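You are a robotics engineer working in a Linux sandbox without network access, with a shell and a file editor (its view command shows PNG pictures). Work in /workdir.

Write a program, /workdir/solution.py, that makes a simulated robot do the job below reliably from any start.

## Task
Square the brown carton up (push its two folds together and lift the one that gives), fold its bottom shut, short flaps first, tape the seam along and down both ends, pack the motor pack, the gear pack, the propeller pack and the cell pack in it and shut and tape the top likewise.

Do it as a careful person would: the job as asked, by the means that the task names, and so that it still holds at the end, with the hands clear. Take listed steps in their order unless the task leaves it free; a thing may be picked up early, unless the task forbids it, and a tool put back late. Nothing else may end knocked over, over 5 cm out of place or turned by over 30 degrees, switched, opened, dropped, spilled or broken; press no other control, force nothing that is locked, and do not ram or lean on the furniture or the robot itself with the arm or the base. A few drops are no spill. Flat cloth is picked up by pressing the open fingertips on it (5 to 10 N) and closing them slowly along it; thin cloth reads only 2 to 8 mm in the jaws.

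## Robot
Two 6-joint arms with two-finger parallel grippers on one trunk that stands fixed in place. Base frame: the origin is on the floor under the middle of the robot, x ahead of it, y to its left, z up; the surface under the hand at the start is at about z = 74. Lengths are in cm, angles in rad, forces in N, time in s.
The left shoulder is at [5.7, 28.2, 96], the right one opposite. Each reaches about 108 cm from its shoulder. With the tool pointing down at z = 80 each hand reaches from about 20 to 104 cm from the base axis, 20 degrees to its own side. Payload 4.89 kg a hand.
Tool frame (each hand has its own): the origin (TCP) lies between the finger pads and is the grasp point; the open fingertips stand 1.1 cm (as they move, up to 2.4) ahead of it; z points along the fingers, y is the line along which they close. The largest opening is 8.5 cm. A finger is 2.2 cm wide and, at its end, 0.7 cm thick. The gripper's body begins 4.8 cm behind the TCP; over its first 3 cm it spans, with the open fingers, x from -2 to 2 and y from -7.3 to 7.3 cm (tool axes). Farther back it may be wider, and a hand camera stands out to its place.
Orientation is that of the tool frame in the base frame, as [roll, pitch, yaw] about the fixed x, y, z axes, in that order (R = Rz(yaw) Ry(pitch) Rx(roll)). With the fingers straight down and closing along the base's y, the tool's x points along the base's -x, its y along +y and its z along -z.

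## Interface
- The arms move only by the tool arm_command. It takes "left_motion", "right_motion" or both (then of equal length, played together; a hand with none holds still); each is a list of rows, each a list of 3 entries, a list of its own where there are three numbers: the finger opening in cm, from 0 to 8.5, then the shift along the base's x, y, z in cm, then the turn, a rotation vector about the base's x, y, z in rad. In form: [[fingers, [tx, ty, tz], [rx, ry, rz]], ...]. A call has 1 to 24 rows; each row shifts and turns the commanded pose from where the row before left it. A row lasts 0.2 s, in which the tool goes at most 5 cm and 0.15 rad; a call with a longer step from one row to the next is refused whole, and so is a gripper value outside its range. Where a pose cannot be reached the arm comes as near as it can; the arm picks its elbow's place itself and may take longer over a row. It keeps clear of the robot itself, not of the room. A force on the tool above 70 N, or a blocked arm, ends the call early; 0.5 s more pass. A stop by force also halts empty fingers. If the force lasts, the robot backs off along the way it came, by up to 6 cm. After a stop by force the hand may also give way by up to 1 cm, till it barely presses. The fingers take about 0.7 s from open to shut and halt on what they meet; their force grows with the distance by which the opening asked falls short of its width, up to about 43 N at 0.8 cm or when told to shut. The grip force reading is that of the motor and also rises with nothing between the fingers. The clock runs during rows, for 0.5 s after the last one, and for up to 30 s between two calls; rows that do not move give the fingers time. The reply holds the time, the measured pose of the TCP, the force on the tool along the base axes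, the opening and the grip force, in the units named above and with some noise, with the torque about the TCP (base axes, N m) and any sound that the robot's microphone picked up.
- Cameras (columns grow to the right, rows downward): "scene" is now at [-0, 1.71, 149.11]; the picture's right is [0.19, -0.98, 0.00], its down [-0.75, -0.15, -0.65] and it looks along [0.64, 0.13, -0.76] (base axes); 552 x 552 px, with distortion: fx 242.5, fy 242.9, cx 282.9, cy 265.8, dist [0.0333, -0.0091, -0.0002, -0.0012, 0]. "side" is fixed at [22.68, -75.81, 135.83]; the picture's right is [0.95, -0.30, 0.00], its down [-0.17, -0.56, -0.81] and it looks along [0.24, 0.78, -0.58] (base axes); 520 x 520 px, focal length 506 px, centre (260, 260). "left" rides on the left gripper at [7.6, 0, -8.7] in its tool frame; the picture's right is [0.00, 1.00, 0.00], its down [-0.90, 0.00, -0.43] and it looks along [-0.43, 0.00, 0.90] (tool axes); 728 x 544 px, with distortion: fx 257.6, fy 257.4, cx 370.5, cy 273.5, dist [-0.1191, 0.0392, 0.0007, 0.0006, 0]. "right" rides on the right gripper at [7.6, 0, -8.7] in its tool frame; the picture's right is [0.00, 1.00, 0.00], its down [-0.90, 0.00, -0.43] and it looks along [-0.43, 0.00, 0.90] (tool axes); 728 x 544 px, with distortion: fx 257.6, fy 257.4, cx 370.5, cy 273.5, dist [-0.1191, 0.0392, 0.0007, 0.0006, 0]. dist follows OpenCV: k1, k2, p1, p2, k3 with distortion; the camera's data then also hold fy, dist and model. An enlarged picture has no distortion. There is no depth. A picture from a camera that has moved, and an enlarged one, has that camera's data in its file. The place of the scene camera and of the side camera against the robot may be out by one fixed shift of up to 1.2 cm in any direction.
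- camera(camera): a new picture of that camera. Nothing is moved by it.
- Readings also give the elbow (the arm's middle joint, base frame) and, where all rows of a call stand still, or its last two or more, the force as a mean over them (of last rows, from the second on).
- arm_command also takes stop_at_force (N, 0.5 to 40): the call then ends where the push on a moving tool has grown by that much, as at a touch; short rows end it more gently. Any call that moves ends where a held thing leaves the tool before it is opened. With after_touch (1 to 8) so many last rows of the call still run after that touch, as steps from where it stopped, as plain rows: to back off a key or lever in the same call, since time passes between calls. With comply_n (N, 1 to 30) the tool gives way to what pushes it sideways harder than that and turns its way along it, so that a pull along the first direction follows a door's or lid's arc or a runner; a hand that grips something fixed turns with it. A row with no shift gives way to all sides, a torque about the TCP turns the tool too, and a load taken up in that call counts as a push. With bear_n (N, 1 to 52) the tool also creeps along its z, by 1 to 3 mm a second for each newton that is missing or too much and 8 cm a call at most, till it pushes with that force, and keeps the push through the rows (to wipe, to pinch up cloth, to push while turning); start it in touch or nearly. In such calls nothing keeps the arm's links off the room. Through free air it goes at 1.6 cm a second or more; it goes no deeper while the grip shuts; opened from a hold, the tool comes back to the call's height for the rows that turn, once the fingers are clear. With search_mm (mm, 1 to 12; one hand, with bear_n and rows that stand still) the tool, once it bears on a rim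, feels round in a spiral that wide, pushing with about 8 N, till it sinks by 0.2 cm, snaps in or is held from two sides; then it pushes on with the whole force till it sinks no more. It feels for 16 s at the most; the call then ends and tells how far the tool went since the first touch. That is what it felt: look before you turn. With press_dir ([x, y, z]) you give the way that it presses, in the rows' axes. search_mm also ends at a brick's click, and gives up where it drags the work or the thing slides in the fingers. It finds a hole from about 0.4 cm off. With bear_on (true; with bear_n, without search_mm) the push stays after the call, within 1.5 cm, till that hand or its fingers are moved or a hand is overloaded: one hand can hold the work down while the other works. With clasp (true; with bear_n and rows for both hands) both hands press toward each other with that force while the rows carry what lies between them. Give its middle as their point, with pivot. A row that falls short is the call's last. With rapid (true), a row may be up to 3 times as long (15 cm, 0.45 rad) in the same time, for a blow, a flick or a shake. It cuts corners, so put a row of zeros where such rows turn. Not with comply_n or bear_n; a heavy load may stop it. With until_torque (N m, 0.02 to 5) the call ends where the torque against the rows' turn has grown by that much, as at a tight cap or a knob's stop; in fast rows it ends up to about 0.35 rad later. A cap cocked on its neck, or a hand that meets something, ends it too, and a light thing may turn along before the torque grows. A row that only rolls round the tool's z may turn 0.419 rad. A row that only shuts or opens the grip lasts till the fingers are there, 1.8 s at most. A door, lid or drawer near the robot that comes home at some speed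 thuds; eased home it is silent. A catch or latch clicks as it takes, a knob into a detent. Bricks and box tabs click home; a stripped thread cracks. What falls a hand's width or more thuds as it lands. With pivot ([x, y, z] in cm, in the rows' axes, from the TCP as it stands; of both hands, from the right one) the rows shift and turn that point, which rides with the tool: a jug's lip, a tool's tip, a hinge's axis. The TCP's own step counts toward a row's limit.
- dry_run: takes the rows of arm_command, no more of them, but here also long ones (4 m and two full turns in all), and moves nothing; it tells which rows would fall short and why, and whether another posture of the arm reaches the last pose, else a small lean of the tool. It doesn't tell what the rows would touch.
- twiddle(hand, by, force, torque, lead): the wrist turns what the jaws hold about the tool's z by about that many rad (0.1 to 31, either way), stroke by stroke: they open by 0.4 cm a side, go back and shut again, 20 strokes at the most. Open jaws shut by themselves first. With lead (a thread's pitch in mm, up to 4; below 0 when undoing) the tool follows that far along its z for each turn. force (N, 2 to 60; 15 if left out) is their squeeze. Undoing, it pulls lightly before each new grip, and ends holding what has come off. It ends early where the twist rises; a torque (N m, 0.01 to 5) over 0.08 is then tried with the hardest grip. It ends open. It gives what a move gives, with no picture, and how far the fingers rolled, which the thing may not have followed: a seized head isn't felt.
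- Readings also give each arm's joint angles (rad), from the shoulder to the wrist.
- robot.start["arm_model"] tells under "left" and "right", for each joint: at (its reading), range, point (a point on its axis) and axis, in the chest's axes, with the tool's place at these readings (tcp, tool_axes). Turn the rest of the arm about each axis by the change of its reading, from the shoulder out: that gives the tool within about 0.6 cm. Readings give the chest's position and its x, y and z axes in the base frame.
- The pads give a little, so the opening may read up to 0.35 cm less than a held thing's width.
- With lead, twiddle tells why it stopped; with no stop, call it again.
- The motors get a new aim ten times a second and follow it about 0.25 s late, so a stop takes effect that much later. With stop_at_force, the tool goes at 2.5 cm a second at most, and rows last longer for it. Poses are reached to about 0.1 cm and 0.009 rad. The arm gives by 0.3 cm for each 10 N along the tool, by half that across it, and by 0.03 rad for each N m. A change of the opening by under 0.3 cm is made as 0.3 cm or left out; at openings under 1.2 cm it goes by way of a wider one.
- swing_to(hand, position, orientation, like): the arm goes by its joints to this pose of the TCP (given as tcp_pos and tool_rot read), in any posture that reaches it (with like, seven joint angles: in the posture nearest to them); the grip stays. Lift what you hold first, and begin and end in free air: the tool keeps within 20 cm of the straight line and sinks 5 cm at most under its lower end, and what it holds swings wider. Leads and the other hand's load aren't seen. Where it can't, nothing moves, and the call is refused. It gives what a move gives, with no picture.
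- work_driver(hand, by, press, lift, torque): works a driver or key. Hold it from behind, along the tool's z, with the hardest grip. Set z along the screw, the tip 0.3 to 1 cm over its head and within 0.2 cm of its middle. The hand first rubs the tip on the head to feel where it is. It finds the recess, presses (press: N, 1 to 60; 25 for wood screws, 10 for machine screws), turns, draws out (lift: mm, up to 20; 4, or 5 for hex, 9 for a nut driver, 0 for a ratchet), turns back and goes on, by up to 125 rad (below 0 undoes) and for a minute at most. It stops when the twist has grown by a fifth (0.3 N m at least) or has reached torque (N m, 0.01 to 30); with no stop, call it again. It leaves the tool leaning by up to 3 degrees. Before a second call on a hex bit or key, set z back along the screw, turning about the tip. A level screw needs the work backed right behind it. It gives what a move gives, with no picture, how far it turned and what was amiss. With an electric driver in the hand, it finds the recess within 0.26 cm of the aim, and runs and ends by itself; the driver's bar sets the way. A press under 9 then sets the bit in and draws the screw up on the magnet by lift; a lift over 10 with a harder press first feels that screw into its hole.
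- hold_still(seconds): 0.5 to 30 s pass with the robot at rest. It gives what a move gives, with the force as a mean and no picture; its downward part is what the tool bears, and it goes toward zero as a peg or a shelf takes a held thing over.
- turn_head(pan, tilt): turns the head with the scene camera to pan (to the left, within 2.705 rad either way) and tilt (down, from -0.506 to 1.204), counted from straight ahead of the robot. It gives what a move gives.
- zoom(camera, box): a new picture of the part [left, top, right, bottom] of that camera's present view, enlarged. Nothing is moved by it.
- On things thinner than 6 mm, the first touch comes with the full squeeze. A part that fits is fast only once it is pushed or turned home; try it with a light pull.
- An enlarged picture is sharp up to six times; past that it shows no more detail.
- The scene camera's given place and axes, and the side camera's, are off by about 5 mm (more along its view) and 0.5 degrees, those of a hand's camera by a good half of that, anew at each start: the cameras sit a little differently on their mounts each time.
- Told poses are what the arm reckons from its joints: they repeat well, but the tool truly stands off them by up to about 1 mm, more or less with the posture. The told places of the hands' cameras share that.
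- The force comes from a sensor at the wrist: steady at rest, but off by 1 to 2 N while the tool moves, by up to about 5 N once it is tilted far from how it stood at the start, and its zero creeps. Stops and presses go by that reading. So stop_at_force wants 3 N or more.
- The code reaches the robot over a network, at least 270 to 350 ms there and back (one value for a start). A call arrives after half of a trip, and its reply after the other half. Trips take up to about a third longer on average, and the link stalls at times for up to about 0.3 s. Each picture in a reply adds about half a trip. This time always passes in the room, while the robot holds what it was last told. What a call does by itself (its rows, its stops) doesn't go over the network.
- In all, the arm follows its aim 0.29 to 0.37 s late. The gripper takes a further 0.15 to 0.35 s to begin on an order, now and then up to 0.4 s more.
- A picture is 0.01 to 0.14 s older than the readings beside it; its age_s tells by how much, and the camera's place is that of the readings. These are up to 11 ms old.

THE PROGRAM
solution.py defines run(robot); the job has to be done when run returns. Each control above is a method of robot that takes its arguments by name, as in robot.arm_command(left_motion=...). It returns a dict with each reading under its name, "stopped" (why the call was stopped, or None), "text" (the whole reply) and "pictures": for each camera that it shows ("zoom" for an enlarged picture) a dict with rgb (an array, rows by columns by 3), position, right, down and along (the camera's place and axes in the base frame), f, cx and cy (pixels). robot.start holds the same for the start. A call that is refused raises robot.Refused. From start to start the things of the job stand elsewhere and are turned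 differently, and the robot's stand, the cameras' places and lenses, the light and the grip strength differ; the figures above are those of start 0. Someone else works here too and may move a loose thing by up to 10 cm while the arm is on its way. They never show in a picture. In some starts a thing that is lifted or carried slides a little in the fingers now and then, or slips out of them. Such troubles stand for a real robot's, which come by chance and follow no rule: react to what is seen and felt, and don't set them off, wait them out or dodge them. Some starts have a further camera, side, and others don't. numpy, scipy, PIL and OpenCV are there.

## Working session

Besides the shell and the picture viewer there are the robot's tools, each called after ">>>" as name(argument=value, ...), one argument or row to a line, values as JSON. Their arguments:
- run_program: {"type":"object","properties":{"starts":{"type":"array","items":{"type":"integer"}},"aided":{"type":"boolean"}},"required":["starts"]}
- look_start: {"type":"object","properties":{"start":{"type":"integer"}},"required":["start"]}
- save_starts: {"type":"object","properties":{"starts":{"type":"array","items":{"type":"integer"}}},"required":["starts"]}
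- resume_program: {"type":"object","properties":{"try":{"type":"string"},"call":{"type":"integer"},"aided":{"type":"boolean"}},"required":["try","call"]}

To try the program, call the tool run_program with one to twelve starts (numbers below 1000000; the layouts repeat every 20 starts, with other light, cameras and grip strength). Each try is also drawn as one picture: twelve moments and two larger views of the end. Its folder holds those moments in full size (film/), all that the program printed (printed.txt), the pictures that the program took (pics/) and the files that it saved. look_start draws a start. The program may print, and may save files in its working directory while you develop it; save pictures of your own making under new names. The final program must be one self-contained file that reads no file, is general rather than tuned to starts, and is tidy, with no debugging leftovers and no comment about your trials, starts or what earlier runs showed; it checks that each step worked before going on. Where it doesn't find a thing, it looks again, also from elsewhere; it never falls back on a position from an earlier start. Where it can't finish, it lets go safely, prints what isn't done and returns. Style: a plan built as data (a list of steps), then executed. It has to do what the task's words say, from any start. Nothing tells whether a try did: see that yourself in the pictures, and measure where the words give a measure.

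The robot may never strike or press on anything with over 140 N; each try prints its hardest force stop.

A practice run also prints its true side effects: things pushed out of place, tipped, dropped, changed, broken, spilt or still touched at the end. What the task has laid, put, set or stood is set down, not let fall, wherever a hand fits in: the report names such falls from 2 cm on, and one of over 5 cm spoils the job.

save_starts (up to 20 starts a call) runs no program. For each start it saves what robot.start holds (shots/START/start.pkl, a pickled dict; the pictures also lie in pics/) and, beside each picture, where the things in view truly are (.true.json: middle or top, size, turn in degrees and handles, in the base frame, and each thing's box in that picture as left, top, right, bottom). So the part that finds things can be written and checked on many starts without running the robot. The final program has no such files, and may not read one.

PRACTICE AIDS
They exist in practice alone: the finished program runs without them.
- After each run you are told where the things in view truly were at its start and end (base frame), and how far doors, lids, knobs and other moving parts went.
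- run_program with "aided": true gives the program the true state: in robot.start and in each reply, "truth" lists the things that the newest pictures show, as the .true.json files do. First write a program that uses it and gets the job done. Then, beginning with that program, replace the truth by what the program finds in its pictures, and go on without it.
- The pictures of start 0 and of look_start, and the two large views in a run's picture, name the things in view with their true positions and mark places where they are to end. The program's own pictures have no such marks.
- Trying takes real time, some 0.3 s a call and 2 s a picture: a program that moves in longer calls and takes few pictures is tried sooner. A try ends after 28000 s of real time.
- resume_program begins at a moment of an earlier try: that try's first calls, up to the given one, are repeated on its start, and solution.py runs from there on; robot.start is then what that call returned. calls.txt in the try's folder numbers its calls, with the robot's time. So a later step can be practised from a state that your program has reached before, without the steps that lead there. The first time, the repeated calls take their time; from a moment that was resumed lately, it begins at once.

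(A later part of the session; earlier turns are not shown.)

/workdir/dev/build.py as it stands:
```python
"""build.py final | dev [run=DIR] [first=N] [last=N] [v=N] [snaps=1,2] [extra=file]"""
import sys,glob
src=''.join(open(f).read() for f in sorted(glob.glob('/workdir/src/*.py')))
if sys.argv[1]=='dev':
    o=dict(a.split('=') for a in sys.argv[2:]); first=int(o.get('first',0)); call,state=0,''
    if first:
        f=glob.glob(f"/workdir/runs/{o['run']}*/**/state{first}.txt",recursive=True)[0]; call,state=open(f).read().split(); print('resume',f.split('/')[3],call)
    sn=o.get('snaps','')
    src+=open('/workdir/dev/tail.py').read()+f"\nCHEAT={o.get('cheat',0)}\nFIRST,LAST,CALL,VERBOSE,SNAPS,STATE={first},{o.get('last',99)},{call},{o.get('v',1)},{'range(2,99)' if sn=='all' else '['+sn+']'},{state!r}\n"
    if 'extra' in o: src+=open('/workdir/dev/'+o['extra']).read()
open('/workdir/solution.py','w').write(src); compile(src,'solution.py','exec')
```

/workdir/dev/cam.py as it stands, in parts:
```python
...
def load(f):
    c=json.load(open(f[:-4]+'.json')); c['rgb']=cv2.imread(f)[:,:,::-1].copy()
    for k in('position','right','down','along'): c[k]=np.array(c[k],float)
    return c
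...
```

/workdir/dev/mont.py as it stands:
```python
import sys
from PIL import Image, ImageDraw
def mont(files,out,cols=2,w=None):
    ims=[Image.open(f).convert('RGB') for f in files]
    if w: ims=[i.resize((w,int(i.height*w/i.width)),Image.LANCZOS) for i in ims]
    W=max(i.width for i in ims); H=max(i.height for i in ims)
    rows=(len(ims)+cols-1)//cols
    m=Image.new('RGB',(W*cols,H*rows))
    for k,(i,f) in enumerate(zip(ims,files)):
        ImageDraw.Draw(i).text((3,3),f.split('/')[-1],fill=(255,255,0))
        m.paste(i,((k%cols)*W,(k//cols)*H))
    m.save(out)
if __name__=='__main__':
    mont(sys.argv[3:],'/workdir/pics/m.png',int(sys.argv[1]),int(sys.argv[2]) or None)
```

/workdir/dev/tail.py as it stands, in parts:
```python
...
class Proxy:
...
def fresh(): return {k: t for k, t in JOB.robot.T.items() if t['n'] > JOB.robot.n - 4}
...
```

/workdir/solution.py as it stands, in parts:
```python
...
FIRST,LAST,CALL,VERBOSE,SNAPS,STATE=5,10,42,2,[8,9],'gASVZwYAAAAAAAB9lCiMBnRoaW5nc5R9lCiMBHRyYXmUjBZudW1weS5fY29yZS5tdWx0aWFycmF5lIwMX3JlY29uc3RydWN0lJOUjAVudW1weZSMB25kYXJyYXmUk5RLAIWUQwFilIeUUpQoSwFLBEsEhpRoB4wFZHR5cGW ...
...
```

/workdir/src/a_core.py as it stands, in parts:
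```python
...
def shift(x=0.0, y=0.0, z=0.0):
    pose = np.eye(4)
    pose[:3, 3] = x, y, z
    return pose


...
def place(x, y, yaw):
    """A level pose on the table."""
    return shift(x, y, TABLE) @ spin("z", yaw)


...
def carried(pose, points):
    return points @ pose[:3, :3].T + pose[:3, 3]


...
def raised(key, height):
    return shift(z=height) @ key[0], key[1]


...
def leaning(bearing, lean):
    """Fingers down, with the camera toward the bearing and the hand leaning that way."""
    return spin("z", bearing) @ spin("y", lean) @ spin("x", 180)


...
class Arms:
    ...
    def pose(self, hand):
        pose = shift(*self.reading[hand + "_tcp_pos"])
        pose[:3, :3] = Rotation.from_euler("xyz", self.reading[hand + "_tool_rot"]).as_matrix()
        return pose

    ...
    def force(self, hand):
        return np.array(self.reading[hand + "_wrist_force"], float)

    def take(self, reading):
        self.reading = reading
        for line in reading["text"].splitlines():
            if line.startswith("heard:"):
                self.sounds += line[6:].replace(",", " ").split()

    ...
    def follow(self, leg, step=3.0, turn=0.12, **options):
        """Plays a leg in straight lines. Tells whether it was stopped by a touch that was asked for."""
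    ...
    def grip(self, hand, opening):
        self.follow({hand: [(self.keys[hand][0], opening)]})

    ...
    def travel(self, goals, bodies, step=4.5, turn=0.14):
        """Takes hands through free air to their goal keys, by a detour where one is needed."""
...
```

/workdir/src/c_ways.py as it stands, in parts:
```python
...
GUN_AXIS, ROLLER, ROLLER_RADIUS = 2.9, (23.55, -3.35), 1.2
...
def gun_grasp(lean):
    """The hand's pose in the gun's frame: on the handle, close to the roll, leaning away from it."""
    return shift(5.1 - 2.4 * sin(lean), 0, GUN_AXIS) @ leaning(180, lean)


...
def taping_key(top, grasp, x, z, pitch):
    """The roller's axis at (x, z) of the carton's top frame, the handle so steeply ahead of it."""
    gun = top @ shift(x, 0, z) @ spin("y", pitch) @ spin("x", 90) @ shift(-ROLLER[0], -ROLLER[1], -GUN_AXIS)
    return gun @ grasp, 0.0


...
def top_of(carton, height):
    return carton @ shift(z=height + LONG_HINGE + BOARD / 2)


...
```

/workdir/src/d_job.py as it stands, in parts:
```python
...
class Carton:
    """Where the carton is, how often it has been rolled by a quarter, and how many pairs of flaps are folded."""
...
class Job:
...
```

>>> resume_program(
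  try="038_start8",
  call=42,
  aided=true,
)

```text
start 8: the program ran to its end; ended at 191 s after 38 calls; force stops 0; side effects: kit carton back bottom is still touched; kit carton front bottom is still touched; picture: runs/041_start8/film.png
truly, at the start (base frame, cm): brown carton middle [49.0, -13.7, 74.2], turned -91.0 degrees; motor pack middle [55.6, 19.9, 75.9], turned -20.0 degrees; brown carton inside top [45.0, -13.6, 81.8], turned -91.0 degrees; gear pack middle [52.6, 11.4, 75.7], turned -20.0 degrees; propeller pack middle [67.0, 15.8, 75.6], turned -20.0 degrees; cell pack middle [63.9, 7.4, 76.0], turned -20.0 degrees; brown carton back top flap middle [57.2, -28.8, 75.1], turned to 0.0 degrees (shut 90.0, open 0.0); brown carton right top flap middle [56.7, -31.8, 74.4], turned to -0.0 degrees (shut 90.0, open 0.0); packing tray middle [59.8, 13.6, 74.7], turned -110.0 degrees; brown carton back wall middle [48.8, -28.7, 75.1], turned to 178.0 degrees (shut 90.0, open 0.0); brown carton front top flap middle [57.4, -13.8, 74.2], turned to 0.0 degrees (shut 90.0, open 0.0); carton leaflet middle [84.1, -23.7, 87.3], turned -96.0 degrees; brown carton left top flap middle [57.0, -10.8, 74.8], turned to 0.0 degrees (shut 90.0, open 0.0); brown carton right wall middle [48.7, -31.7, 74.4], turned to 2.0 degrees (shut 90.0, open 0.0); brown carton left wall middle [49.0, -10.7, 74.8], turned to 2.0 degrees (shut 90.0, open 0.0); brown carton back bottom flap middle [40.4, -28.6, 75.1], turned to 0.0 degrees (shut 90.0, open 0.0)
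truly, at the end (base frame, cm): brown carton middle [44.6, -19.0, 86.1], turned -119.0 degrees; motor pack middle [55.6, 19.9, 75.9], turned -20.0 degrees; brown carton inside top [51.4, -22.7, 90.1], turned -119.0 degrees; gear pack middle [52.6, 11.4, 75.7], turned -20.0 degrees; propeller pack middle [67.0, 15.8, 75.6], turned -20.0 degrees; cell pack middle [63.9, 7.4, 76.0], turned -20.0 degrees; brown carton right bottom flap middle [48.1, -29.1, 90.3], turned to 89.7 degrees (shut 90.0, open 0.0); brown carton front bottom flap middle [48.0, -20.8, 90.9], turned to 87.5 degrees (shut 90.0, open 0.0); brown carton back bottom flap middle [54.4, -25.1, 90.8], turned to 88.4 degrees (shut 90.0, open 0.0); brown carton right wall middle [46.1, -32.4, 86.1], turned to 87.5 degrees (shut 90.0, open 0.0); brown carton back wall middle [57.8, -26.9, 86.1], turned to 92.5 degrees (shut 90.0, open 0.0); brown carton left bottom flap middle [54.4, -16.9, 90.3], turned to 89.6 degrees (shut 90.0, open 0.0); blue tape gun middle [65.1, -63.0, 76.9], turned -6.0 degrees; brown carton right top flap middle [46.1, -32.3, 78.1], turned to -0.0 degrees (shut 90.0, open 0.0); brown carton front top flap middle [44.7, -19.1, 77.8], turned to 2.2 degrees (shut 90.0, open 0.0); brown carton left wall middle [56.3, -13.6, 86.1], turned to 87.5 degrees (shut 90.0, open 0.0)
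truly, parts that move: brown carton back top flap turns from 90 (shut) to 0 (open) degrees: 0 at the start, 0 to 8.5 on the way, 6.2 at the end; brown carton right top flap turns from 90 (shut) to 0 (open) degrees: -0 at the start, -0 to -0 on the way, -0 at the end; brown carton back wall turns from 90 (shut) to 0 (open) degrees: 178 at the start, 91.1 to 178 on the way, 92.5 at the end; brown carton front top flap turns from 90 (shut) to 0 (open) degrees: 0 at the start, 0 to 2.4 on the way, 2.2 at the end; brown carton left top flap turns from 90 (shut) to 0 (open) degrees: 0 at the start, 0 to 0 on the way, 0 at the end; brown carton right wall turns from 90 (shut) to 0 (open) degrees: 2 at the start, 2 to 88.9 on the way, 87.5 at the end; brown carton left wall turns from 90 (shut) to 0 (open) degrees: 2 at the start, 2 to 88.9 on the way, 87.5 at the end; brown carton back bottom flap turns from 90 (shut) to 0 (open) degrees: 0 at the start, -13.1 to 90.1 on the way, 88.4 at the end
  47 119s fold_short_flaps:1150 r1 L[-0.7 -1.7 -0.6]w8.53 R[-0.2 0.3 -1.1]w0.00
  48 120s fold_short_flaps:down r3 L[-1.0 -1.6 -0.2]w8.53 R[-0.4 0.0 -0.6]w0.00
  49 125s fold_short_flaps:fold r17 L[0.8 -3.1 2.8]w8.57 R[-0.9 2.5 6.5]w0.00
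  50 127s fold_short_flaps:take over r8 L[0.7 -0.5 3.4]w8.60 r[0.1 2.1 4.0]
  51 129s press:368 r1 L[0.7 -1.3 5.1]w8.64 r[-0.2 2.5 3.3]
  52 130s press:368 r1 L[0.6 -1.6 5.2]w8.64 r[-0.4 2.8 2.4]
  53 131s press:368 r1 L[0.6 -1.5 5.2]w8.64 r[-0.4 2.8 2.5]
  54 132s press:368 r1 L[1.3 -3.2 5.8]w8.64 r[-0.3 2.8 2.5]
  55 135s fold_short_flaps:take over r7 l[0.3 0.1 5.0] R[-0.2 0.2 -1.4]w0.00
#6 fold the bottom's long flaps @55 135s
  56 139s travel:405 r14 l[-1.1 0.0 4.9] R[-1.0 -1.6 0.7]w4.00
  58 carton 1,1 moved [-0.8 -0.2 4.6] fit 0.45 err [-0.2 0.0 0.9] bw=93 lbf=91 lw=87 rbf=92 rw=87
  59 142s fold_long_flaps:first above r1 l[-0.2 -0.3 4.3] R[-1.7 -1.7 0.5]w4.00
  60 147s fold_long_flaps:first r21 l[0.5 2.9 5.3] R[-0.7 -5.7 4.7]w4.03
  61 150s fold_long_flaps:make room r9 L[0.4 -0.3 -0.9]w7.06 r[-1.8 -3.6 5.4]
  62 153s fold_long_flaps:first down r8 l[0.9 -0.4 -0.8] R[-1.7 -0.2 8.3]w4.00
  63 158s fold_long_flaps:first down r24 L[-0.2 -1.8 5.9]w7.13 r[-1.7 -0.5 9.4]
  64 160s fold_long_flaps:first down r3 L[0.4 -3.8 5.0]w7.09 r[-1.1 1.2 10.0]
  65 162s fold_long_flaps:first down r5 l[0.7 0.0 6.7] R[-2.2 -1.9 0.6]w4.00
  66 163s press:368 r1 L[0.6 0.7 7.2]w7.16 r[-2.2 -2.0 0.3]
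  67 164s press:368 r1 L[0.9 0.3 9.9]w7.16 r[-2.0 -2.1 0.4]
  68 166s press:368 r1 L[0.8 -0.0 9.5]w7.16 r[-2.0 -2.0 0.4]
  69 167s press:368 r1 L[1.4 0.2 10.0]w7.20 r[-2.0 -2.1 0.5]
  71 carton 1,2 moved [-0.0 -1.1 0.3] fit 0.33 err [-0.2 -0.2 0.2] bbf=90 btf=6 bw=93 fbf=89 lbf=90 lw=87 rbf=90 rw=87
#7 take the tape gun @71 167s
  72 175s travel:405 r24 l[1.8 0.5 10.2] R[-0.2 -0.1 0.2]w8.53
  73 180s travel:405 r19 l[1.8 -0.2 10.0] R[1.8 1.8 -0.7]w8.53
  74 see_gun  [52.5 -57.0 -18.8] fit 0.48 err [0.2 0.1 -0.2]
  75 183s take_gun:1191 r7 l[1.1 0.7 10.1] R[1.0 2.0 -0.2]w6.01
  76 185s take_gun:1192 r1 l[1.1 0.9 10.6] R[1.3 2.3 -0.1]w2.20
  77 187s take_gun:1196 r2 l[1.3 -0.3 10.2] R[1.2 2.2 -3.5]w2.20
#8 tape the bottom @77 187s
  78 190s travel:405 r24 l[1.5 0.7 4.6] R[0.9 2.1 -0.9]w0.00 STOP row 7 (right hand): the held thing left the tool;
FAILED: Dropped('what the hand held has slipped out')
  80 snap F[ 0.54  7.87 12.1 ] B[-0.03 -7.5  12.1 ] L[10.9   0.22 12.1 ] R[-10.49   0.11  12.1 ] dyaw -0.2 bbf=88 bw=92 fbf=88 lbf=90 lw=88 rbf=90 rw=88
```

```bash
cd /workdir; ls runs/041*/film runs/041*/pics; tail -8 runs/041*/calls.txt | cut -c1-300; python3 - <<'E'
import pickle
d=pickle.load(open('runs/041_start8/see074.pkl','rb')); print(d['T']['blue tape gun'])
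E
cat dev/lib0.py | sed -n 160,175p; cat dev/e22.py; echo; cat dev/e23.py; python3 dev/mont.py 2 900 runs/041*/pics/*right.png
```

```text
runs/041_start8/film:
00_107s.png
01_113s.png
02_120s.png
03_127s.png
04_135s.png
05_142s.png
06_159s.png
07_167s.png
08_180s.png
09_190s.png
10_190s.png
11_191s.png

runs/041_start8/pics:
059_zoom.json
059_zoom.png
063_left.json
063_left.png
064_right.json
064_right.png
078_left.json
078_left.png
079_right.json
079_right.png
095_left.json
095_left.png
096_right.json
096_right.png
100_right.json
100_right.png
106_scene.json
106_scene.png
107_zoom.json
107_zoom.png
73 179.6 s arm_command
74 180.1 s camera
75 183.3 s arm_command
76 185.2 s arm_command
77 186.6 s arm_command
78 189.6 s arm_command
79 190.0 s camera
80 190.5 s zoom
{'name': 'blue tape gun', 'centre': [62.2, -58.5, 76.9], 'size': [30.7, 12.5, 5.8], 'yaw': -19.0, 'tilt': 0, 'foot_top_z': [74.0, 79.8], 'handles': [[52.7, -57.2, 76.9]], 'n': 74}
    b.snap('scene',C)

def flap_path(c,o,half,hz,angs,r,leans,w=0):
    """tip on the outer face of a flap hinged at c+o*half, height hz"""
    out=[]
    for a,t in zip(angs,leans):
        d=-o*sind(a)+Z*cosd(a); n=o*cosd(a)+Z*sind(a)
        out.append(at(V(c[0],c[1],hz)+o*half+d*r+n*0.25,lean(o,t),w,-1.1*np.clip((90-a+t)/20,-1,1)*0-1.1*(a+t<85)))
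    return out

BETA=15
TG=frame_zx(-Z*cosd(BETA)+X*sind(BETA),-X); PG=V(3.5,0,0)
def gunhand(roller,t,aw):
    o,G=gunpose(roller,t,aw); return (o+G@PG,G@TG)
def run(robot):
    b=Bot(robot); b.grip['right']=0
    u=az(50.9); v=np.cross(Z,u); C=V(50.85,-16.6,90.9); t=-u
    P=lambda s,z,aw,dv=0:gunhand(C+u*s+Z*z+v*dv,t,aw)
    b.path(right=[P(16,2,60,-18),P(15,-3,90,-10),P(14,-5.5,95)])
    b.snap('scene',C+Z*5,50); print(b.T.get('blue tape gun'))
    r=robot.hold_still(seconds=0.6); f0=np.array(r['right_wrist_force'])
    for s in (12.4,12.1,11.9,11.7,11.5):
        b.quiet=True; b.path(right=[P(s,-5.5,95)],step=0.5); r=robot.hold_still(seconds=0.5); d=r['right_wrist_force']-f0; print(s,np.array([d@u,d@v,d[2]]),r['left_wrist_force'])
        if d@u>4: break
    b.snap('scene',C+Z*5,50); print(r['text'][-300:])

def run(robot):
    b=Bot(robot); b.grip['right']=0
    u=az(50.9); v=np.cross(Z,u); C=V(50.85,-16.6,90.9); t=-u
    P=lambda s,z,aw,dv=0:gunhand(C+u*s+Z*z+v*dv,t,aw)
    b.path(right=[P(5,4,60,-20),P(8,4,65,0),P(13,2.5,80),P(13.3,-2,92),P(13.3,-5,95)],step=3,turn=0.1)
    b.snap('scene',C+Z*5,50); print(b.T.get('blue tape gun'))
    r=robot.hold_still(seconds=0.6); f0=np.array(r['right_wrist_force'])
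    for s in (12.4,12.1,11.9,11.7,11.5):
        b.quiet=True; b.path(right=[P(s,-5,95)],step=0.5); r=robot.hold_still(seconds=0.5); d=r['right_wrist_force']-f0; print(s,np.array([d@u,d@v,d[2]]),r['left_wrist_force'])
        if d@u>3: break
    b.snap('scene',C+Z*5,50); b.snap('left'); b.snap('right'); print(r['text'][-900:])
```

View /workdir/pics/m.png

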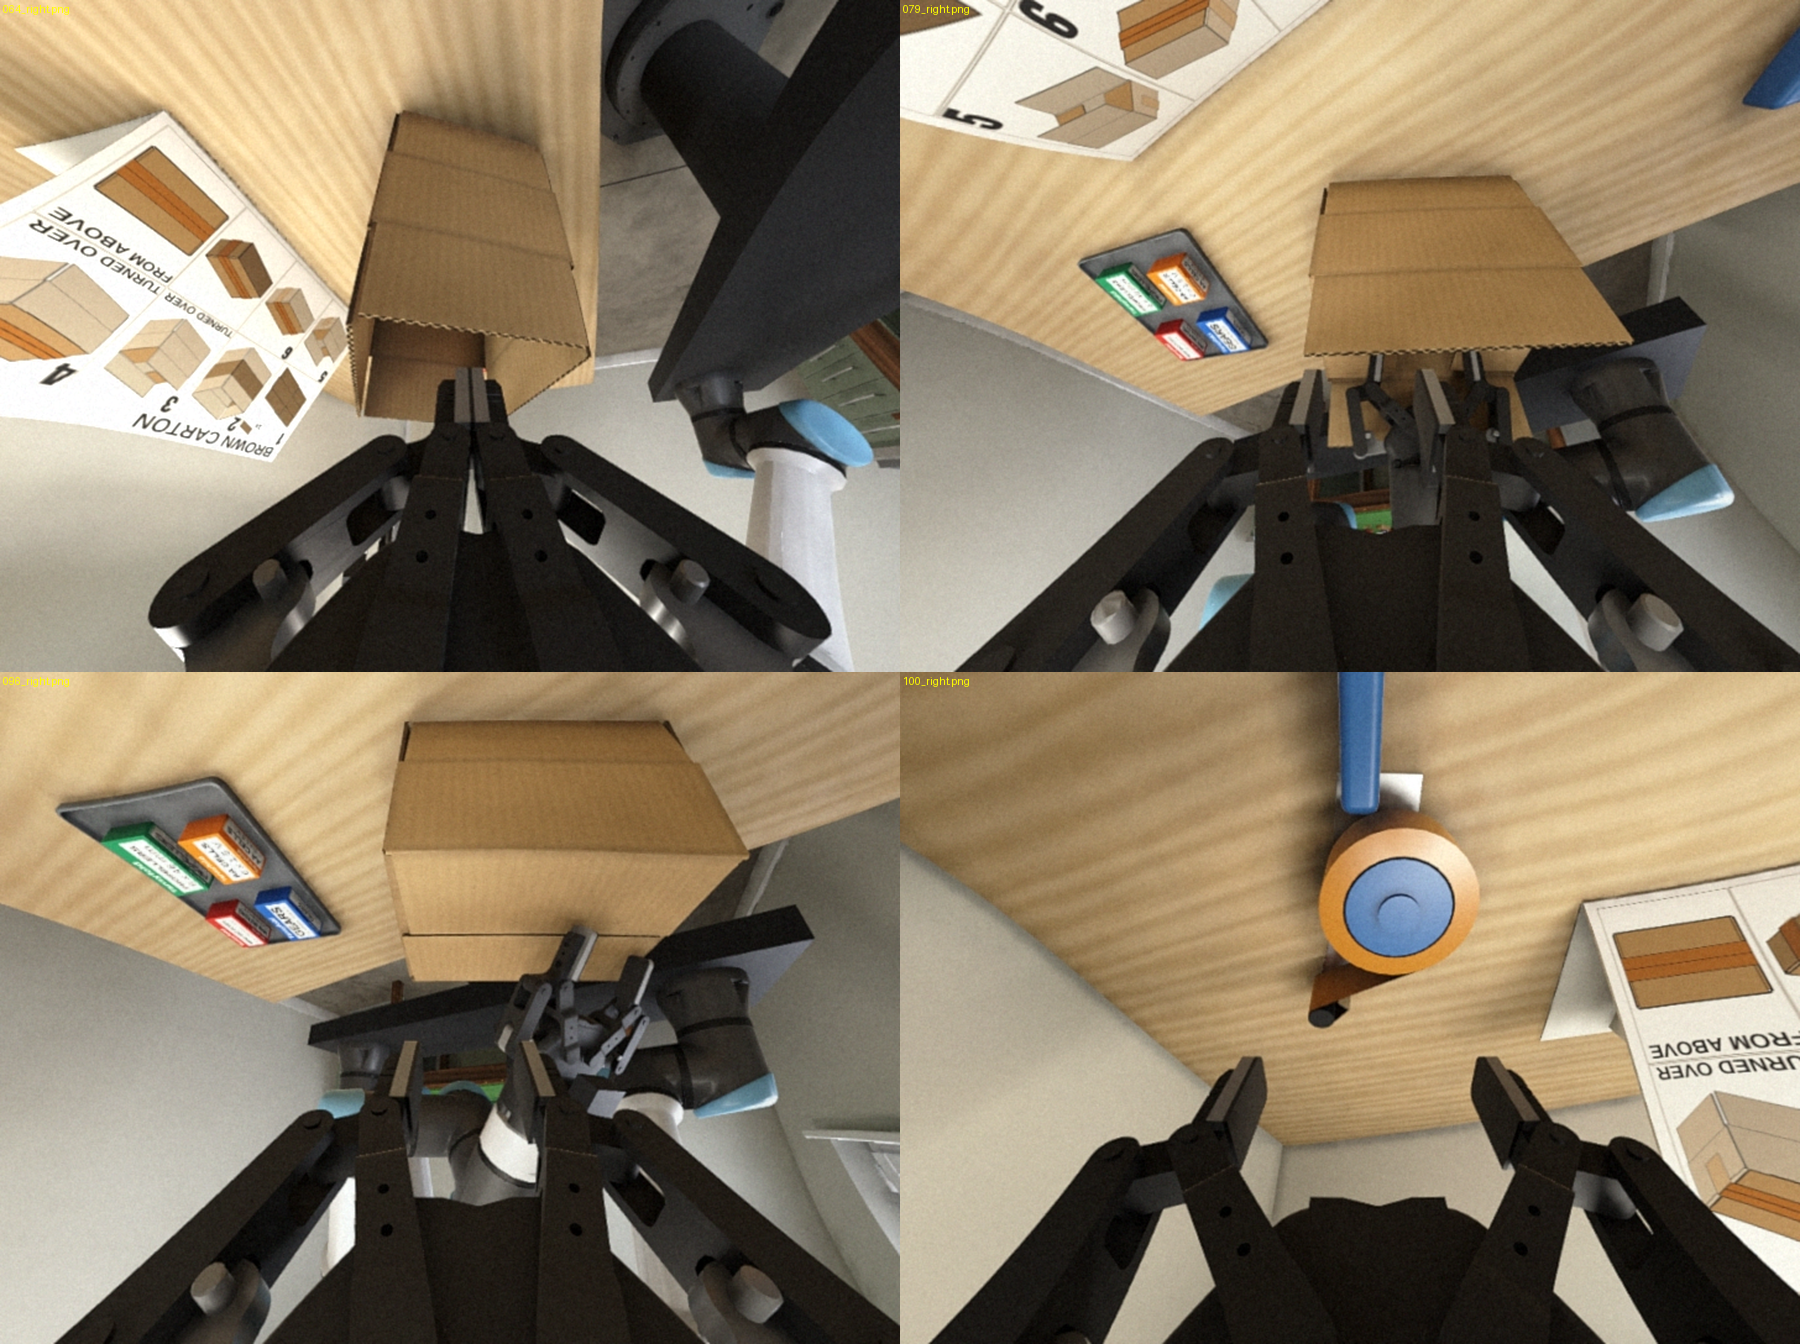

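```bash
cd /workdir; cat > dev/x2.py <<'E'
exec_state = True
def run(robot):
    global JOB
    JOB = job = Job(Proxy(robot, CALL)); arms = job.arms
    st = pickle.loads(base64.b64decode(STATE)); arms.keys, arms.loads = st.pop('keys'), st.pop('loads')
    c = st.pop('carton'); job.carton = Carton(*c); job.__dict__.update(st)
    grasp = gun_grasp(job.gun_lean); print('lean', job.gun_lean)
    def show(tag):
        r = arms.reading; job.robot.camera(camera='right'); t = fresh().get('blue tape gun'); g = arms.pose('right') @ np.linalg.inv(grasp)
        print(tag, arms.pose('right')[:3, 3], 'F', r['right_wrist_force'], 'T', np.array(r['right_wrist_torque']) @ g[:3, :3], r['right_gripper_width'], r['right_gripper_force'],
              t and (carried(np.linalg.inv(g), np.array(t['centre'], float)), carried(np.linalg.inv(g), np.array(t['handles'][0], float)), t['tilt']))
    show('start'); arms.take(job.robot.hold_still(seconds=5)); show('still')
    top = top_of(job.carton.pose, job.carton.height); follow = arms.follow
    def slow(leg, step, turn):
        keys = leg['right']; print(len(keys))
        for i in range(0, len(keys), 4):
            follow({'right': keys[i:i + 4]}, step, turn); show(i)
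    arms.follow = slow
    job.travel({"right": taping_key(top, grasp, 14, 4, 87)})
E
python3 dev/build.py dev run=041 first=8 v=1 extra=x2.py
```

```text
resume 041_start8 77
```

>>> resume_program(
  try="041_start8",
  call=77,
  aided=true,
)

```text
start 8: the program crashed; ended at 206 s after 12 calls; force stops 0; side effects: kit carton back bottom is still touched; kit carton front bottom is still touched; picture: runs/042_start8/film.png
truly, at the start (base frame, cm): brown carton middle [49.0, -13.7, 74.2], turned -91.0 degrees; motor pack middle [55.6, 19.9, 75.9], turned -20.0 degrees; brown carton inside top [45.0, -13.6, 81.8], turned -91.0 degrees; gear pack middle [52.6, 11.4, 75.7], turned -20.0 degrees; propeller pack middle [67.0, 15.8, 75.6], turned -20.0 degrees; cell pack middle [63.9, 7.4, 76.0], turned -20.0 degrees; brown carton back top flap middle [57.2, -28.8, 75.1], turned to 0.0 degrees (shut 90.0, open 0.0); brown carton right top flap middle [56.7, -31.8, 74.4], turned to -0.0 degrees (shut 90.0, open 0.0); packing tray middle [59.8, 13.6, 74.7], turned -110.0 degrees; brown carton back wall middle [48.8, -28.7, 75.1], turned to 178.0 degrees (shut 90.0, open 0.0); brown carton front top flap middle [57.4, -13.8, 74.2], turned to 0.0 degrees (shut 90.0, open 0.0); carton leaflet middle [84.1, -23.7, 87.3], turned -96.0 degrees; brown carton left top flap middle [57.0, -10.8, 74.8], turned to 0.0 degrees (shut 90.0, open 0.0); brown carton right wall middle [48.7, -31.7, 74.4], turned to 2.0 degrees (shut 90.0, open 0.0); brown carton left wall middle [49.0, -10.7, 74.8], turned to 2.0 degrees (shut 90.0, open 0.0); brown carton back bottom flap middle [40.4, -28.6, 75.1], turned to 0.0 degrees (shut 90.0, open 0.0)
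truly, at the end (base frame, cm): brown carton middle [44.6, -19.0, 86.1], turned -119.0 degrees; motor pack middle [55.6, 19.9, 75.9], turned -20.0 degrees; brown carton inside top [51.3, -22.7, 90.1], turned -119.0 degrees; gear pack middle [52.6, 11.4, 75.7], turned -20.0 degrees; propeller pack middle [67.0, 15.8, 75.6], turned -20.0 degrees; cell pack middle [63.9, 7.4, 76.0], turned -20.0 degrees; brown carton right bottom flap middle [48.0, -29.1, 90.3], turned to 89.7 degrees (shut 90.0, open 0.0); brown carton front bottom flap middle [48.0, -20.8, 90.9], turned to 87.8 degrees (shut 90.0, open 0.0); brown carton back bottom flap middle [54.4, -25.1, 90.8], turned to 88.5 degrees (shut 90.0, open 0.0); brown carton right wall middle [46.1, -32.4, 86.1], turned to 87.5 degrees (shut 90.0, open 0.0); brown carton back wall middle [57.8, -26.9, 86.1], turned to 92.5 degrees (shut 90.0, open 0.0); brown carton left bottom flap middle [54.4, -16.9, 90.3], turned to 89.6 degrees (shut 90.0, open 0.0); brown carton front top flap middle [44.7, -19.1, 77.8], turned to 2.3 degrees (shut 90.0, open 0.0); brown carton left wall middle [56.3, -13.6, 86.1], turned to 87.5 degrees (shut 90.0, open 0.0); brown carton back top flap middle [57.4, -26.7, 77.8], turned to 6.0 degrees (shut 90.0, open 0.0); brown carton left top flap middle [56.3, -13.6, 78.1], turned to 0.0 degrees (shut 90.0, open 0.0)
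truly, parts that move: brown carton back top flap turns from 90 (shut) to 0 (open) degrees: 0 at the start, 0 to 8.5 on the way, 6 at the end; brown carton right top flap turns from 90 (shut) to 0 (open) degrees: -0 at the start, -0 to -0 on the way, -0 at the end; brown carton back wall turns from 90 (shut) to 0 (open) degrees: 178 at the start, 91.1 to 178 on the way, 92.5 at the end; brown carton front top flap turns from 90 (shut) to 0 (open) degrees: 0 at the start, 0 to 2.4 on the way, 2.3 at the end; brown carton left top flap turns from 90 (shut) to 0 (open) degrees: 0 at the start, 0 to 0 on the way, 0 at the end; brown carton right wall turns from 90 (shut) to 0 (open) degrees: 2 at the start, 2 to 88.9 on the way, 87.5 at the end; brown carton left wall turns from 90 (shut) to 0 (open) degrees: 2 at the start, 2 to 88.9 on the way, 87.5 at the end; brown carton back bottom flap turns from 90 (shut) to 0 (open) degrees: 0 at the start, -13.1 to 90.2 on the way, 88.5 at the end
lean 20.07427729134168
start [ 56.51 -58.43  80.95] F [-1.3, 2.1, -3.5] T [-0.34 -0.14 -0.04] 2.2 32.0 (array([9.91, 1.74, 2.  ]), array([0.77, 0.  , 4.02]), 13)
still [ 56.5  -58.44  80.9 ] F [-1.7, 2.3, -3.0] T [-0.4  -0.23 -0.1 ] 2.2 32.3 (array([9.91, 1.75, 2.01]), array([0.78, 0.02, 4.09]), 13)
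48
0 [ 61.97 -60.34  86.  ] F [-1.2, 1.9, -4.9] T [-0.29  0.12 -0.07] 2.2 31.7 (array([10.01,  1.83,  1.75]), array([ 1.05, -0.02,  4.48]), 17)
4 [ 66.53 -61.38  92.58] F [-1.6, 2.5, -5.1] T [-0.34  0.02 -0.09] 2.2 31.3 (array([9.94, 1.79, 1.76]), array([ 1.02, -0.01,  4.51]), 18)
8 [ 69.79 -61.58 100.44] F [-1.5, 1.9, -5.1] T [-0.28  0.06 -0.1 ] 2.2 31.2 (array([9.95, 1.84, 1.72]), array([ 1.09, -0.02,  4.46]), 19)
12 [ 71.48 -60.68 109.14] F [-1.2, 1.3, -4.7] T [-0.22  0.15 -0.11] 2.2 31.5 (array([9.97, 1.79, 1.68]), array([ 1.11, -0.03,  4.44]), 21)
  89 206s slow:1467 r4 l[1.6 0.6 5.0] R[1.0 1.6 -1.0]w0.00 STOP row 4 (right hand): the held thing left the tool; heard: thud
Traceback (most recent call last):
  File "solution.py", line 1469, in run
    job.travel({"right": taping_key(top, grasp, 14, 4, 87)})
    ~~~~~~~~~~^^^^^^^^^^^^^^^^^^^^^^^^^^^^^^^^^^^^^^^^^^^^^^
  File "solution.py", line 1009, in travel
    self.arms.travel(goals, self.fixtures() + [self.carton.body()])
    ~~~~~~~~~~~~~~~~^^^^^^^^^^^^^^^^^^^^^^^^^^^^^^^^^^^^^^^^^^^^^^^
  File "solution.py", line 405, in travel
    self.follow({hand: [(pose, openings[hand]) for pose in skeleton(hand, best[1][hand])[0]] for hand in goals},
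    ~~~~~~~~~~~^^^^^^^^^^^^^^^^^^^^^^^^^^^^^^^^^^^^^^^^^^^^^^^^^^^^^^^^^^^^^^^^^^^^^^^^^^^^^^^^^^^^^^^^^^^^^^^^^
  File "solution.py", line 1467, in slow
    follow({'right': keys[i:i + 4]}, step, turn); show(i)
    ~~~~~~^^^^^^^^^^^^^^^^^^^^^^^^^^^^^^^^^^^^^^
  File "solution.py", line 344, in follow
    raise Dropped("what the hand held has slipped out")
<run_path>.Dropped: what the hand held has slipped out
```

```bash
cd /workdir; cat > dev/x3.py <<'E'
def load(robot):
    global JOB
    JOB = job = Job(Proxy(robot, CALL)); arms = job.arms
    st = pickle.loads(base64.b64decode(STATE)); keys, arms.loads = st.pop('keys'), st.pop('loads'); arms.keys['left'] = keys['left']
    c = st.pop('carton'); job.carton = Carton(*c); job.__dict__.update(st); return job, arms
def run(robot):
    job, arms = load(robot)
    def gun():
        job.robot.camera(camera='right'); return fresh().get('blue tape gun')
    for n, (lean, x, dz) in enumerate(((20, 4.3, 0), (20, 4.3, 0.6), (20, 4.3, 1.2), (15, 3.5, 0), (15, 5.0, 0.8), (35, 4.0, 0.5), (35, 3.0, 0))):
        t = gun(); G = place(*t['centre'][:2], t['yaw']) @ shift(-9.45, -1.7); grasp = shift(x, 0, GUN_AXIS + dz) @ leaning(180, lean); key = G @ grasp, 6.0
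        arms.follow({'right': [raised(key, 6), key]}); F0, T0 = arms.force('right'), np.array(arms.reading['right_wrist_torque'])
        arms.grip('right', 0); F1 = arms.force('right'); key = arms.keys['right']
        if n == 0: job.robot.zoom(camera='scene', box=[380, 200, 520, 340])
        arms.follow({'right': [raised(key, 7)]}, 2); arms.take(job.robot.hold_still(seconds=1)); r = arms.reading; t = gun(); g = arms.pose('right') @ np.linalg.inv(grasp)
        print((lean, x, dz), 'grip', F1 - F0, 'F', arms.force('right') - F0, 'T', (np.array(r['right_wrist_torque']) - T0) @ g[:3, :3], r['right_gripper_width'], r['right_gripper_force'],
              carried(np.linalg.inv(g), np.array(t['centre'], float)), carried(np.linalg.inv(g), np.array(t['handles'][0], float)), t['tilt'])
        arms.follow({'right': [raised(key, 0)]}, 1.5); arms.grip('right', 6); arms.follow({'right': [raised(arms.keys['right'], 9)]})
E
python3 dev/build.py dev run=041 first=7 v=1 extra=x3.py
```

```text
resume 041_start8 71
```

>>> resume_program(
  try="041_start8",
  call=74,
  aided=true,
)

```text
start 8: the program ran to its end; ended at 281 s after 64 calls; force stops 0; side effects: kit carton back bottom is still touched; kit carton front bottom is still touched; picture: runs/043_start8/film.png
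truly, at the start (base frame, cm): brown carton middle [49.0, -13.7, 74.2], turned -91.0 degrees; motor pack middle [55.6, 19.9, 75.9], turned -20.0 degrees; brown carton inside top [45.0, -13.6, 81.8], turned -91.0 degrees; gear pack middle [52.6, 11.4, 75.7], turned -20.0 degrees; propeller pack middle [67.0, 15.8, 75.6], turned -20.0 degrees; cell pack middle [63.9, 7.4, 76.0], turned -20.0 degrees; brown carton back top flap middle [57.2, -28.8, 75.1], turned to 0.0 degrees (shut 90.0, open 0.0); brown carton right top flap middle [56.7, -31.8, 74.4], turned to -0.0 degrees (shut 90.0, open 0.0); packing tray middle [59.8, 13.6, 74.7], turned -110.0 degrees; brown carton back wall middle [48.8, -28.7, 75.1], turned to 178.0 degrees (shut 90.0, open 0.0); brown carton front top flap middle [57.4, -13.8, 74.2], turned to 0.0 degrees (shut 90.0, open 0.0); carton leaflet middle [84.1, -23.7, 87.3], turned -96.0 degrees; brown carton left top flap middle [57.0, -10.8, 74.8], turned to 0.0 degrees (shut 90.0, open 0.0); brown carton right wall middle [48.7, -31.7, 74.4], turned to 2.0 degrees (shut 90.0, open 0.0); brown carton left wall middle [49.0, -10.7, 74.8], turned to 2.0 degrees (shut 90.0, open 0.0); brown carton back bottom flap middle [40.4, -28.6, 75.1], turned to 0.0 degrees (shut 90.0, open 0.0)
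truly, at the end (base frame, cm): brown carton middle [44.6, -19.0, 86.1], turned -119.0 degrees; motor pack middle [55.6, 19.9, 75.9], turned -20.0 degrees; brown carton inside top [51.3, -22.7, 90.1], turned -119.0 degrees; gear pack middle [52.6, 11.4, 75.7], turned -20.0 degrees; propeller pack middle [67.0, 15.8, 75.6], turned -20.0 degrees; cell pack middle [63.9, 7.4, 76.0], turned -20.0 degrees; brown carton right bottom flap middle [48.0, -29.1, 90.3], turned to 89.9 degrees (shut 90.0, open 0.0); brown carton front bottom flap middle [47.9, -20.8, 90.7], turned to 90.2 degrees (shut 90.0, open 0.0); brown carton back bottom flap middle [54.4, -25.1, 90.7], turned to 90.2 degrees (shut 90.0, open 0.0); brown carton right wall middle [46.1, -32.4, 86.1], turned to 87.4 degrees (shut 90.0, open 0.0); brown carton back wall middle [57.8, -26.9, 86.1], turned to 92.6 degrees (shut 90.0, open 0.0); brown carton left bottom flap middle [54.3, -16.9, 90.3], turned to 89.9 degrees (shut 90.0, open 0.0); blue tape gun middle [63.0, -58.6, 76.9], turned -19.0 degrees; brown carton front top flap middle [44.7, -19.1, 77.8], turned to 2.4 degrees (shut 90.0, open 0.0); brown carton left wall middle [56.3, -13.6, 86.1], turned to 87.4 degrees (shut 90.0, open 0.0); brown carton back top flap middle [57.4, -26.7, 77.8], turned to 5.7 degrees (shut 90.0, open 0.0)
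truly, parts that move: brown carton back top flap turns from 90 (shut) to 0 (open) degrees: 0 at the start, 0 to 8.5 on the way, 5.7 at the end; brown carton right top flap turns from 90 (shut) to 0 (open) degrees: -0 at the start, -0 to -0 on the way, -0 at the end; brown carton back wall turns from 90 (shut) to 0 (open) degrees: 178 at the start, 91.1 to 178 on the way, 92.6 at the end; brown carton front top flap turns from 90 (shut) to 0 (open) degrees: 0 at the start, 0 to 2.9 on the way, 2.4 at the end; brown carton left top flap turns from 90 (shut) to 0 (open) degrees: 0 at the start, 0 to 0 on the way, 0 at the end; brown carton right wall turns from 90 (shut) to 0 (open) degrees: 2 at the start, 2 to 88.9 on the way, 87.4 at the end; brown carton left wall turns from 90 (shut) to 0 (open) degrees: 2 at the start, 2 to 88.9 on the way, 87.4 at the end; brown carton back bottom flap turns from 90 (shut) to 0 (open) degrees: 0 at the start, -13.1 to 90.2 on the way, 90.2 at the end
(20, 4.3, 0) grip [-1.2  1.   1.3] F [-0.2  0.3 -4.8] T [-0.09  0.22 -0.04] 2.2 31.9 [9.88 1.73 1.77] [ 0.85 -0.    4.44] 17
(20, 4.3, 0.6) grip [-1.  -0.4 -0.1] F [-0.7 -0.1 -1.8] T [-0.06 -0.13  0.05] 2.48 32.1 [ 9.23  1.37 -1.28] [ 0.34 -0.12  1.75] 21
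(20, 4.3, 1.2) grip [-1.9  0.4  2.2] F [ 0.2  0.  -5. ] T [-0.08  0.3  -0.03] 2.2 32.0 [9.48 1.76 2.87] [0.14 0.   2.88] 0
(15, 3.5, 0) grip [-0.1 -0.4 -0.1] F [ 0.6 -0.2 -5.3] T [-0.07  0.39 -0.02] 2.2 31.9 [9.46 1.75 2.92] [ 0.12 -0.01  2.89] 0
(15, 5.0, 0.8) grip [-0.7  0.2  0.2] F [ 0.1  0.  -4.4] T [-0.09  0.27 -0.04] 2.2 32.1 [9.43 1.74 2.92] [0.09 0.   2.92] 0
(35, 4.0, 0.5) grip [-2.8  0.5  4.9] F [-0.3  0.1 -4.6] T [-0.08  0.25  0.  ] 2.2 31.8 [9.52 1.68 2.9 ] [ 0.18 -0.06  2.87] 0
(35, 3.0, 0) grip [ 0.4 -0.3 -0.1] F [ 0.   0.3 -5.2] T [-0.09  0.27 -0.03] 2.2 31.7 [9.67 1.72 2.38] [ 0.32 -0.01  3.44] 6
```

```bash
cd /workdir; sed -i 's/enumerate(((20, 4.3, 0), .*$/enumerate([(15, 5.0, 0.8)] * 4 + [(20, 4.3, 0), (20, 4.3, 0.6)] * 2 + [(20, 4.3, 1.2)] * 2):/; s/if n == 0: job.robot.zoom.*/pass/' dev/x3.py; python3 dev/build.py dev run=041 first=7 v=1 extra=x3.py
```

```text
resume 041_start8 71
```

>>> resume_program(
  try="041_start8",
  call=74,
  aided=true,
)

```text
start 8: the program crashed; ended at 221 s after 26 calls; force stops 1, the hardest at 82 N; side effects: kit carton back bottom is still touched; kit carton front bottom is still touched; kit gun is still touched; picture: runs/044_start8/film.png
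truly, at the start (base frame, cm): brown carton middle [49.0, -13.7, 74.2], turned -91.0 degrees; motor pack middle [55.6, 19.9, 75.9], turned -20.0 degrees; brown carton inside top [45.0, -13.6, 81.8], turned -91.0 degrees; gear pack middle [52.6, 11.4, 75.7], turned -20.0 degrees; propeller pack middle [67.0, 15.8, 75.6], turned -20.0 degrees; cell pack middle [63.9, 7.4, 76.0], turned -20.0 degrees; brown carton back top flap middle [57.2, -28.8, 75.1], turned to 0.0 degrees (shut 90.0, open 0.0); brown carton right top flap middle [56.7, -31.8, 74.4], turned to -0.0 degrees (shut 90.0, open 0.0); packing tray middle [59.8, 13.6, 74.7], turned -110.0 degrees; brown carton back wall middle [48.8, -28.7, 75.1], turned to 178.0 degrees (shut 90.0, open 0.0); brown carton front top flap middle [57.4, -13.8, 74.2], turned to 0.0 degrees (shut 90.0, open 0.0); carton leaflet middle [84.1, -23.7, 87.3], turned -96.0 degrees; brown carton left top flap middle [57.0, -10.8, 74.8], turned to 0.0 degrees (shut 90.0, open 0.0); brown carton right wall middle [48.7, -31.7, 74.4], turned to 2.0 degrees (shut 90.0, open 0.0); brown carton left wall middle [49.0, -10.7, 74.8], turned to 2.0 degrees (shut 90.0, open 0.0); brown carton back bottom flap middle [40.4, -28.6, 75.1], turned to 0.0 degrees (shut 90.0, open 0.0)
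truly, at the end (base frame, cm): brown carton middle [44.7, -19.1, 86.1], turned -119.0 degrees; motor pack middle [55.6, 19.9, 75.9], turned -20.0 degrees; brown carton inside top [51.4, -22.7, 90.1], turned -119.0 degrees; gear pack middle [52.6, 11.4, 75.7], turned -20.0 degrees; propeller pack middle [67.0, 15.8, 75.6], turned -20.0 degrees; cell pack middle [63.9, 7.4, 76.0], turned -20.0 degrees; brown carton right bottom flap middle [48.1, -29.1, 90.3], turned to 89.6 degrees (shut 90.0, open 0.0); brown carton front bottom flap middle [48.0, -20.9, 91.1], turned to 84.4 degrees (shut 90.0, open 0.0); brown carton back bottom flap middle [54.5, -25.1, 91.0], turned to 86.0 degrees (shut 90.0, open 0.0); blue tape gun middle [62.4, -58.6, 76.9], turned -19.0 degrees; brown carton right wall middle [46.1, -32.4, 86.1], turned to 87.6 degrees (shut 90.0, open 0.0); brown carton back wall middle [57.8, -26.9, 86.1], turned to 92.4 degrees (shut 90.0, open 0.0); brown carton front top flap middle [44.7, -19.1, 77.8], turned to 1.6 degrees (shut 90.0, open 0.0); carton leaflet middle [84.1, -23.7, 87.3], turned -96.0 degrees
truly, parts that move: brown carton back top flap turns from 90 (shut) to 0 (open) degrees: 0 at the start, 0 to 6.1 on the way, 6 at the end; brown carton right top flap turns from 90 (shut) to 0 (open) degrees: -0 at the start, -0 to -0 on the way, -0 at the end; brown carton back wall turns from 90 (shut) to 0 (open) degrees: 178 at the start, 92.4 to 178 on the way, 92.4 at the end; brown carton front top flap turns from 90 (shut) to 0 (open) degrees: 0 at the start, 0 to 2.4 on the way, 1.6 at the end; brown carton left top flap turns from 90 (shut) to 0 (open) degrees: 0 at the start, 0 to 0 on the way, 0 at the end; brown carton right wall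 turns from 90 (shut) to 0 (open) degrees: 2 at the start, 2 to 87.6 on the way, 87.6 at the end; brown carton left wall turns from 90 (shut) to 0 (open) degrees: 2 at the start, 2 to 2 on the way, 2 at the end; brown carton back bottom flap turns from 90 (shut) to 0 (open) degrees: 0 at the start, 0 to 90.2 on the way, 86 at the end
(15, 5.0, 0.8) grip [ 0.5 -0.4  4.1] F [ 0.   0.  -4.6] T [-0.09  0.3  -0.05] 2.2 32.1 [9.48 1.78 2.9 ] [0.14 0.06 2.91] 0
(15, 5.0, 0.8) grip [-0.1 -0.4  0.4] F [ 0.  -0.6 -4.5] T [-0.03  0.32 -0.01] 2.2 31.8 [9.5  1.74 2.84] [0.15 0.01 2.87] 0
  93 215s run:1465 r4 l[1.1 0.6 4.0] R[0.8 1.8 -0.9]w0.00 STOP row 4 (right hand): the held thing left the tool;
(15, 5.0, 0.8) grip [-0.8 -0.1  1.1] F [-0.1  0.5 -0.7] T [-0.08 -0.09 -0.04] 0.0 26.0 [ 9.31  1.75 -4.14] [-0.03  0.02 -4.11] 0
  97 221s run:1468 r5 l[0.7 0.0 4.0] R[0.0 3.1 6.5]w0.00 STOP row 5 (right hand): the force on the tool passed 
Traceback (most recent call last):
  File "solution.py", line 1468, in run
    arms.follow({'right': [raised(key, 0)]}, 1.5); arms.grip('right', 6); arms.follow({'right': [raised(arms.keys['right'], 9)]})
    ~~~~~~~~~~~^^^^^^^^^^^^^^^^^^^^^^^^^^^^^^^^^^
  File "solution.py", line 351, in follow
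    raise Failure("a move was " + stopped)
<run_path>.Failure: a move was stopped in row 5 (right hand): the force on the tool passed its limit at 82 N (the readings are from after the stop); the commanded pose is now the measured one
```

```bash
cd /workdir; ls runs/043*/pics/*right.png; python3 dev/mont.py 3 640 $(ls runs/043*/pics/*right.png | awk 'NR==2||NR==4||NR==6||NR==8||NR==12||NR==14')
```

```text
runs/043_start8/pics/101_right.png
runs/043_start8/pics/102_right.png
runs/043_start8/pics/109_right.png
runs/043_start8/pics/113_right.png
runs/043_start8/pics/119_right.png
runs/043_start8/pics/124_right.png
runs/043_start8/pics/129_right.png
runs/043_start8/pics/134_right.png
runs/043_start8/pics/139_right.png
runs/043_start8/pics/144_right.png
runs/043_start8/pics/149_right.png
runs/043_start8/pics/154_right.png
runs/043_start8/pics/159_right.png
runs/043_start8/pics/164_right.png
runs/043_start8/pics/169_right.png
```

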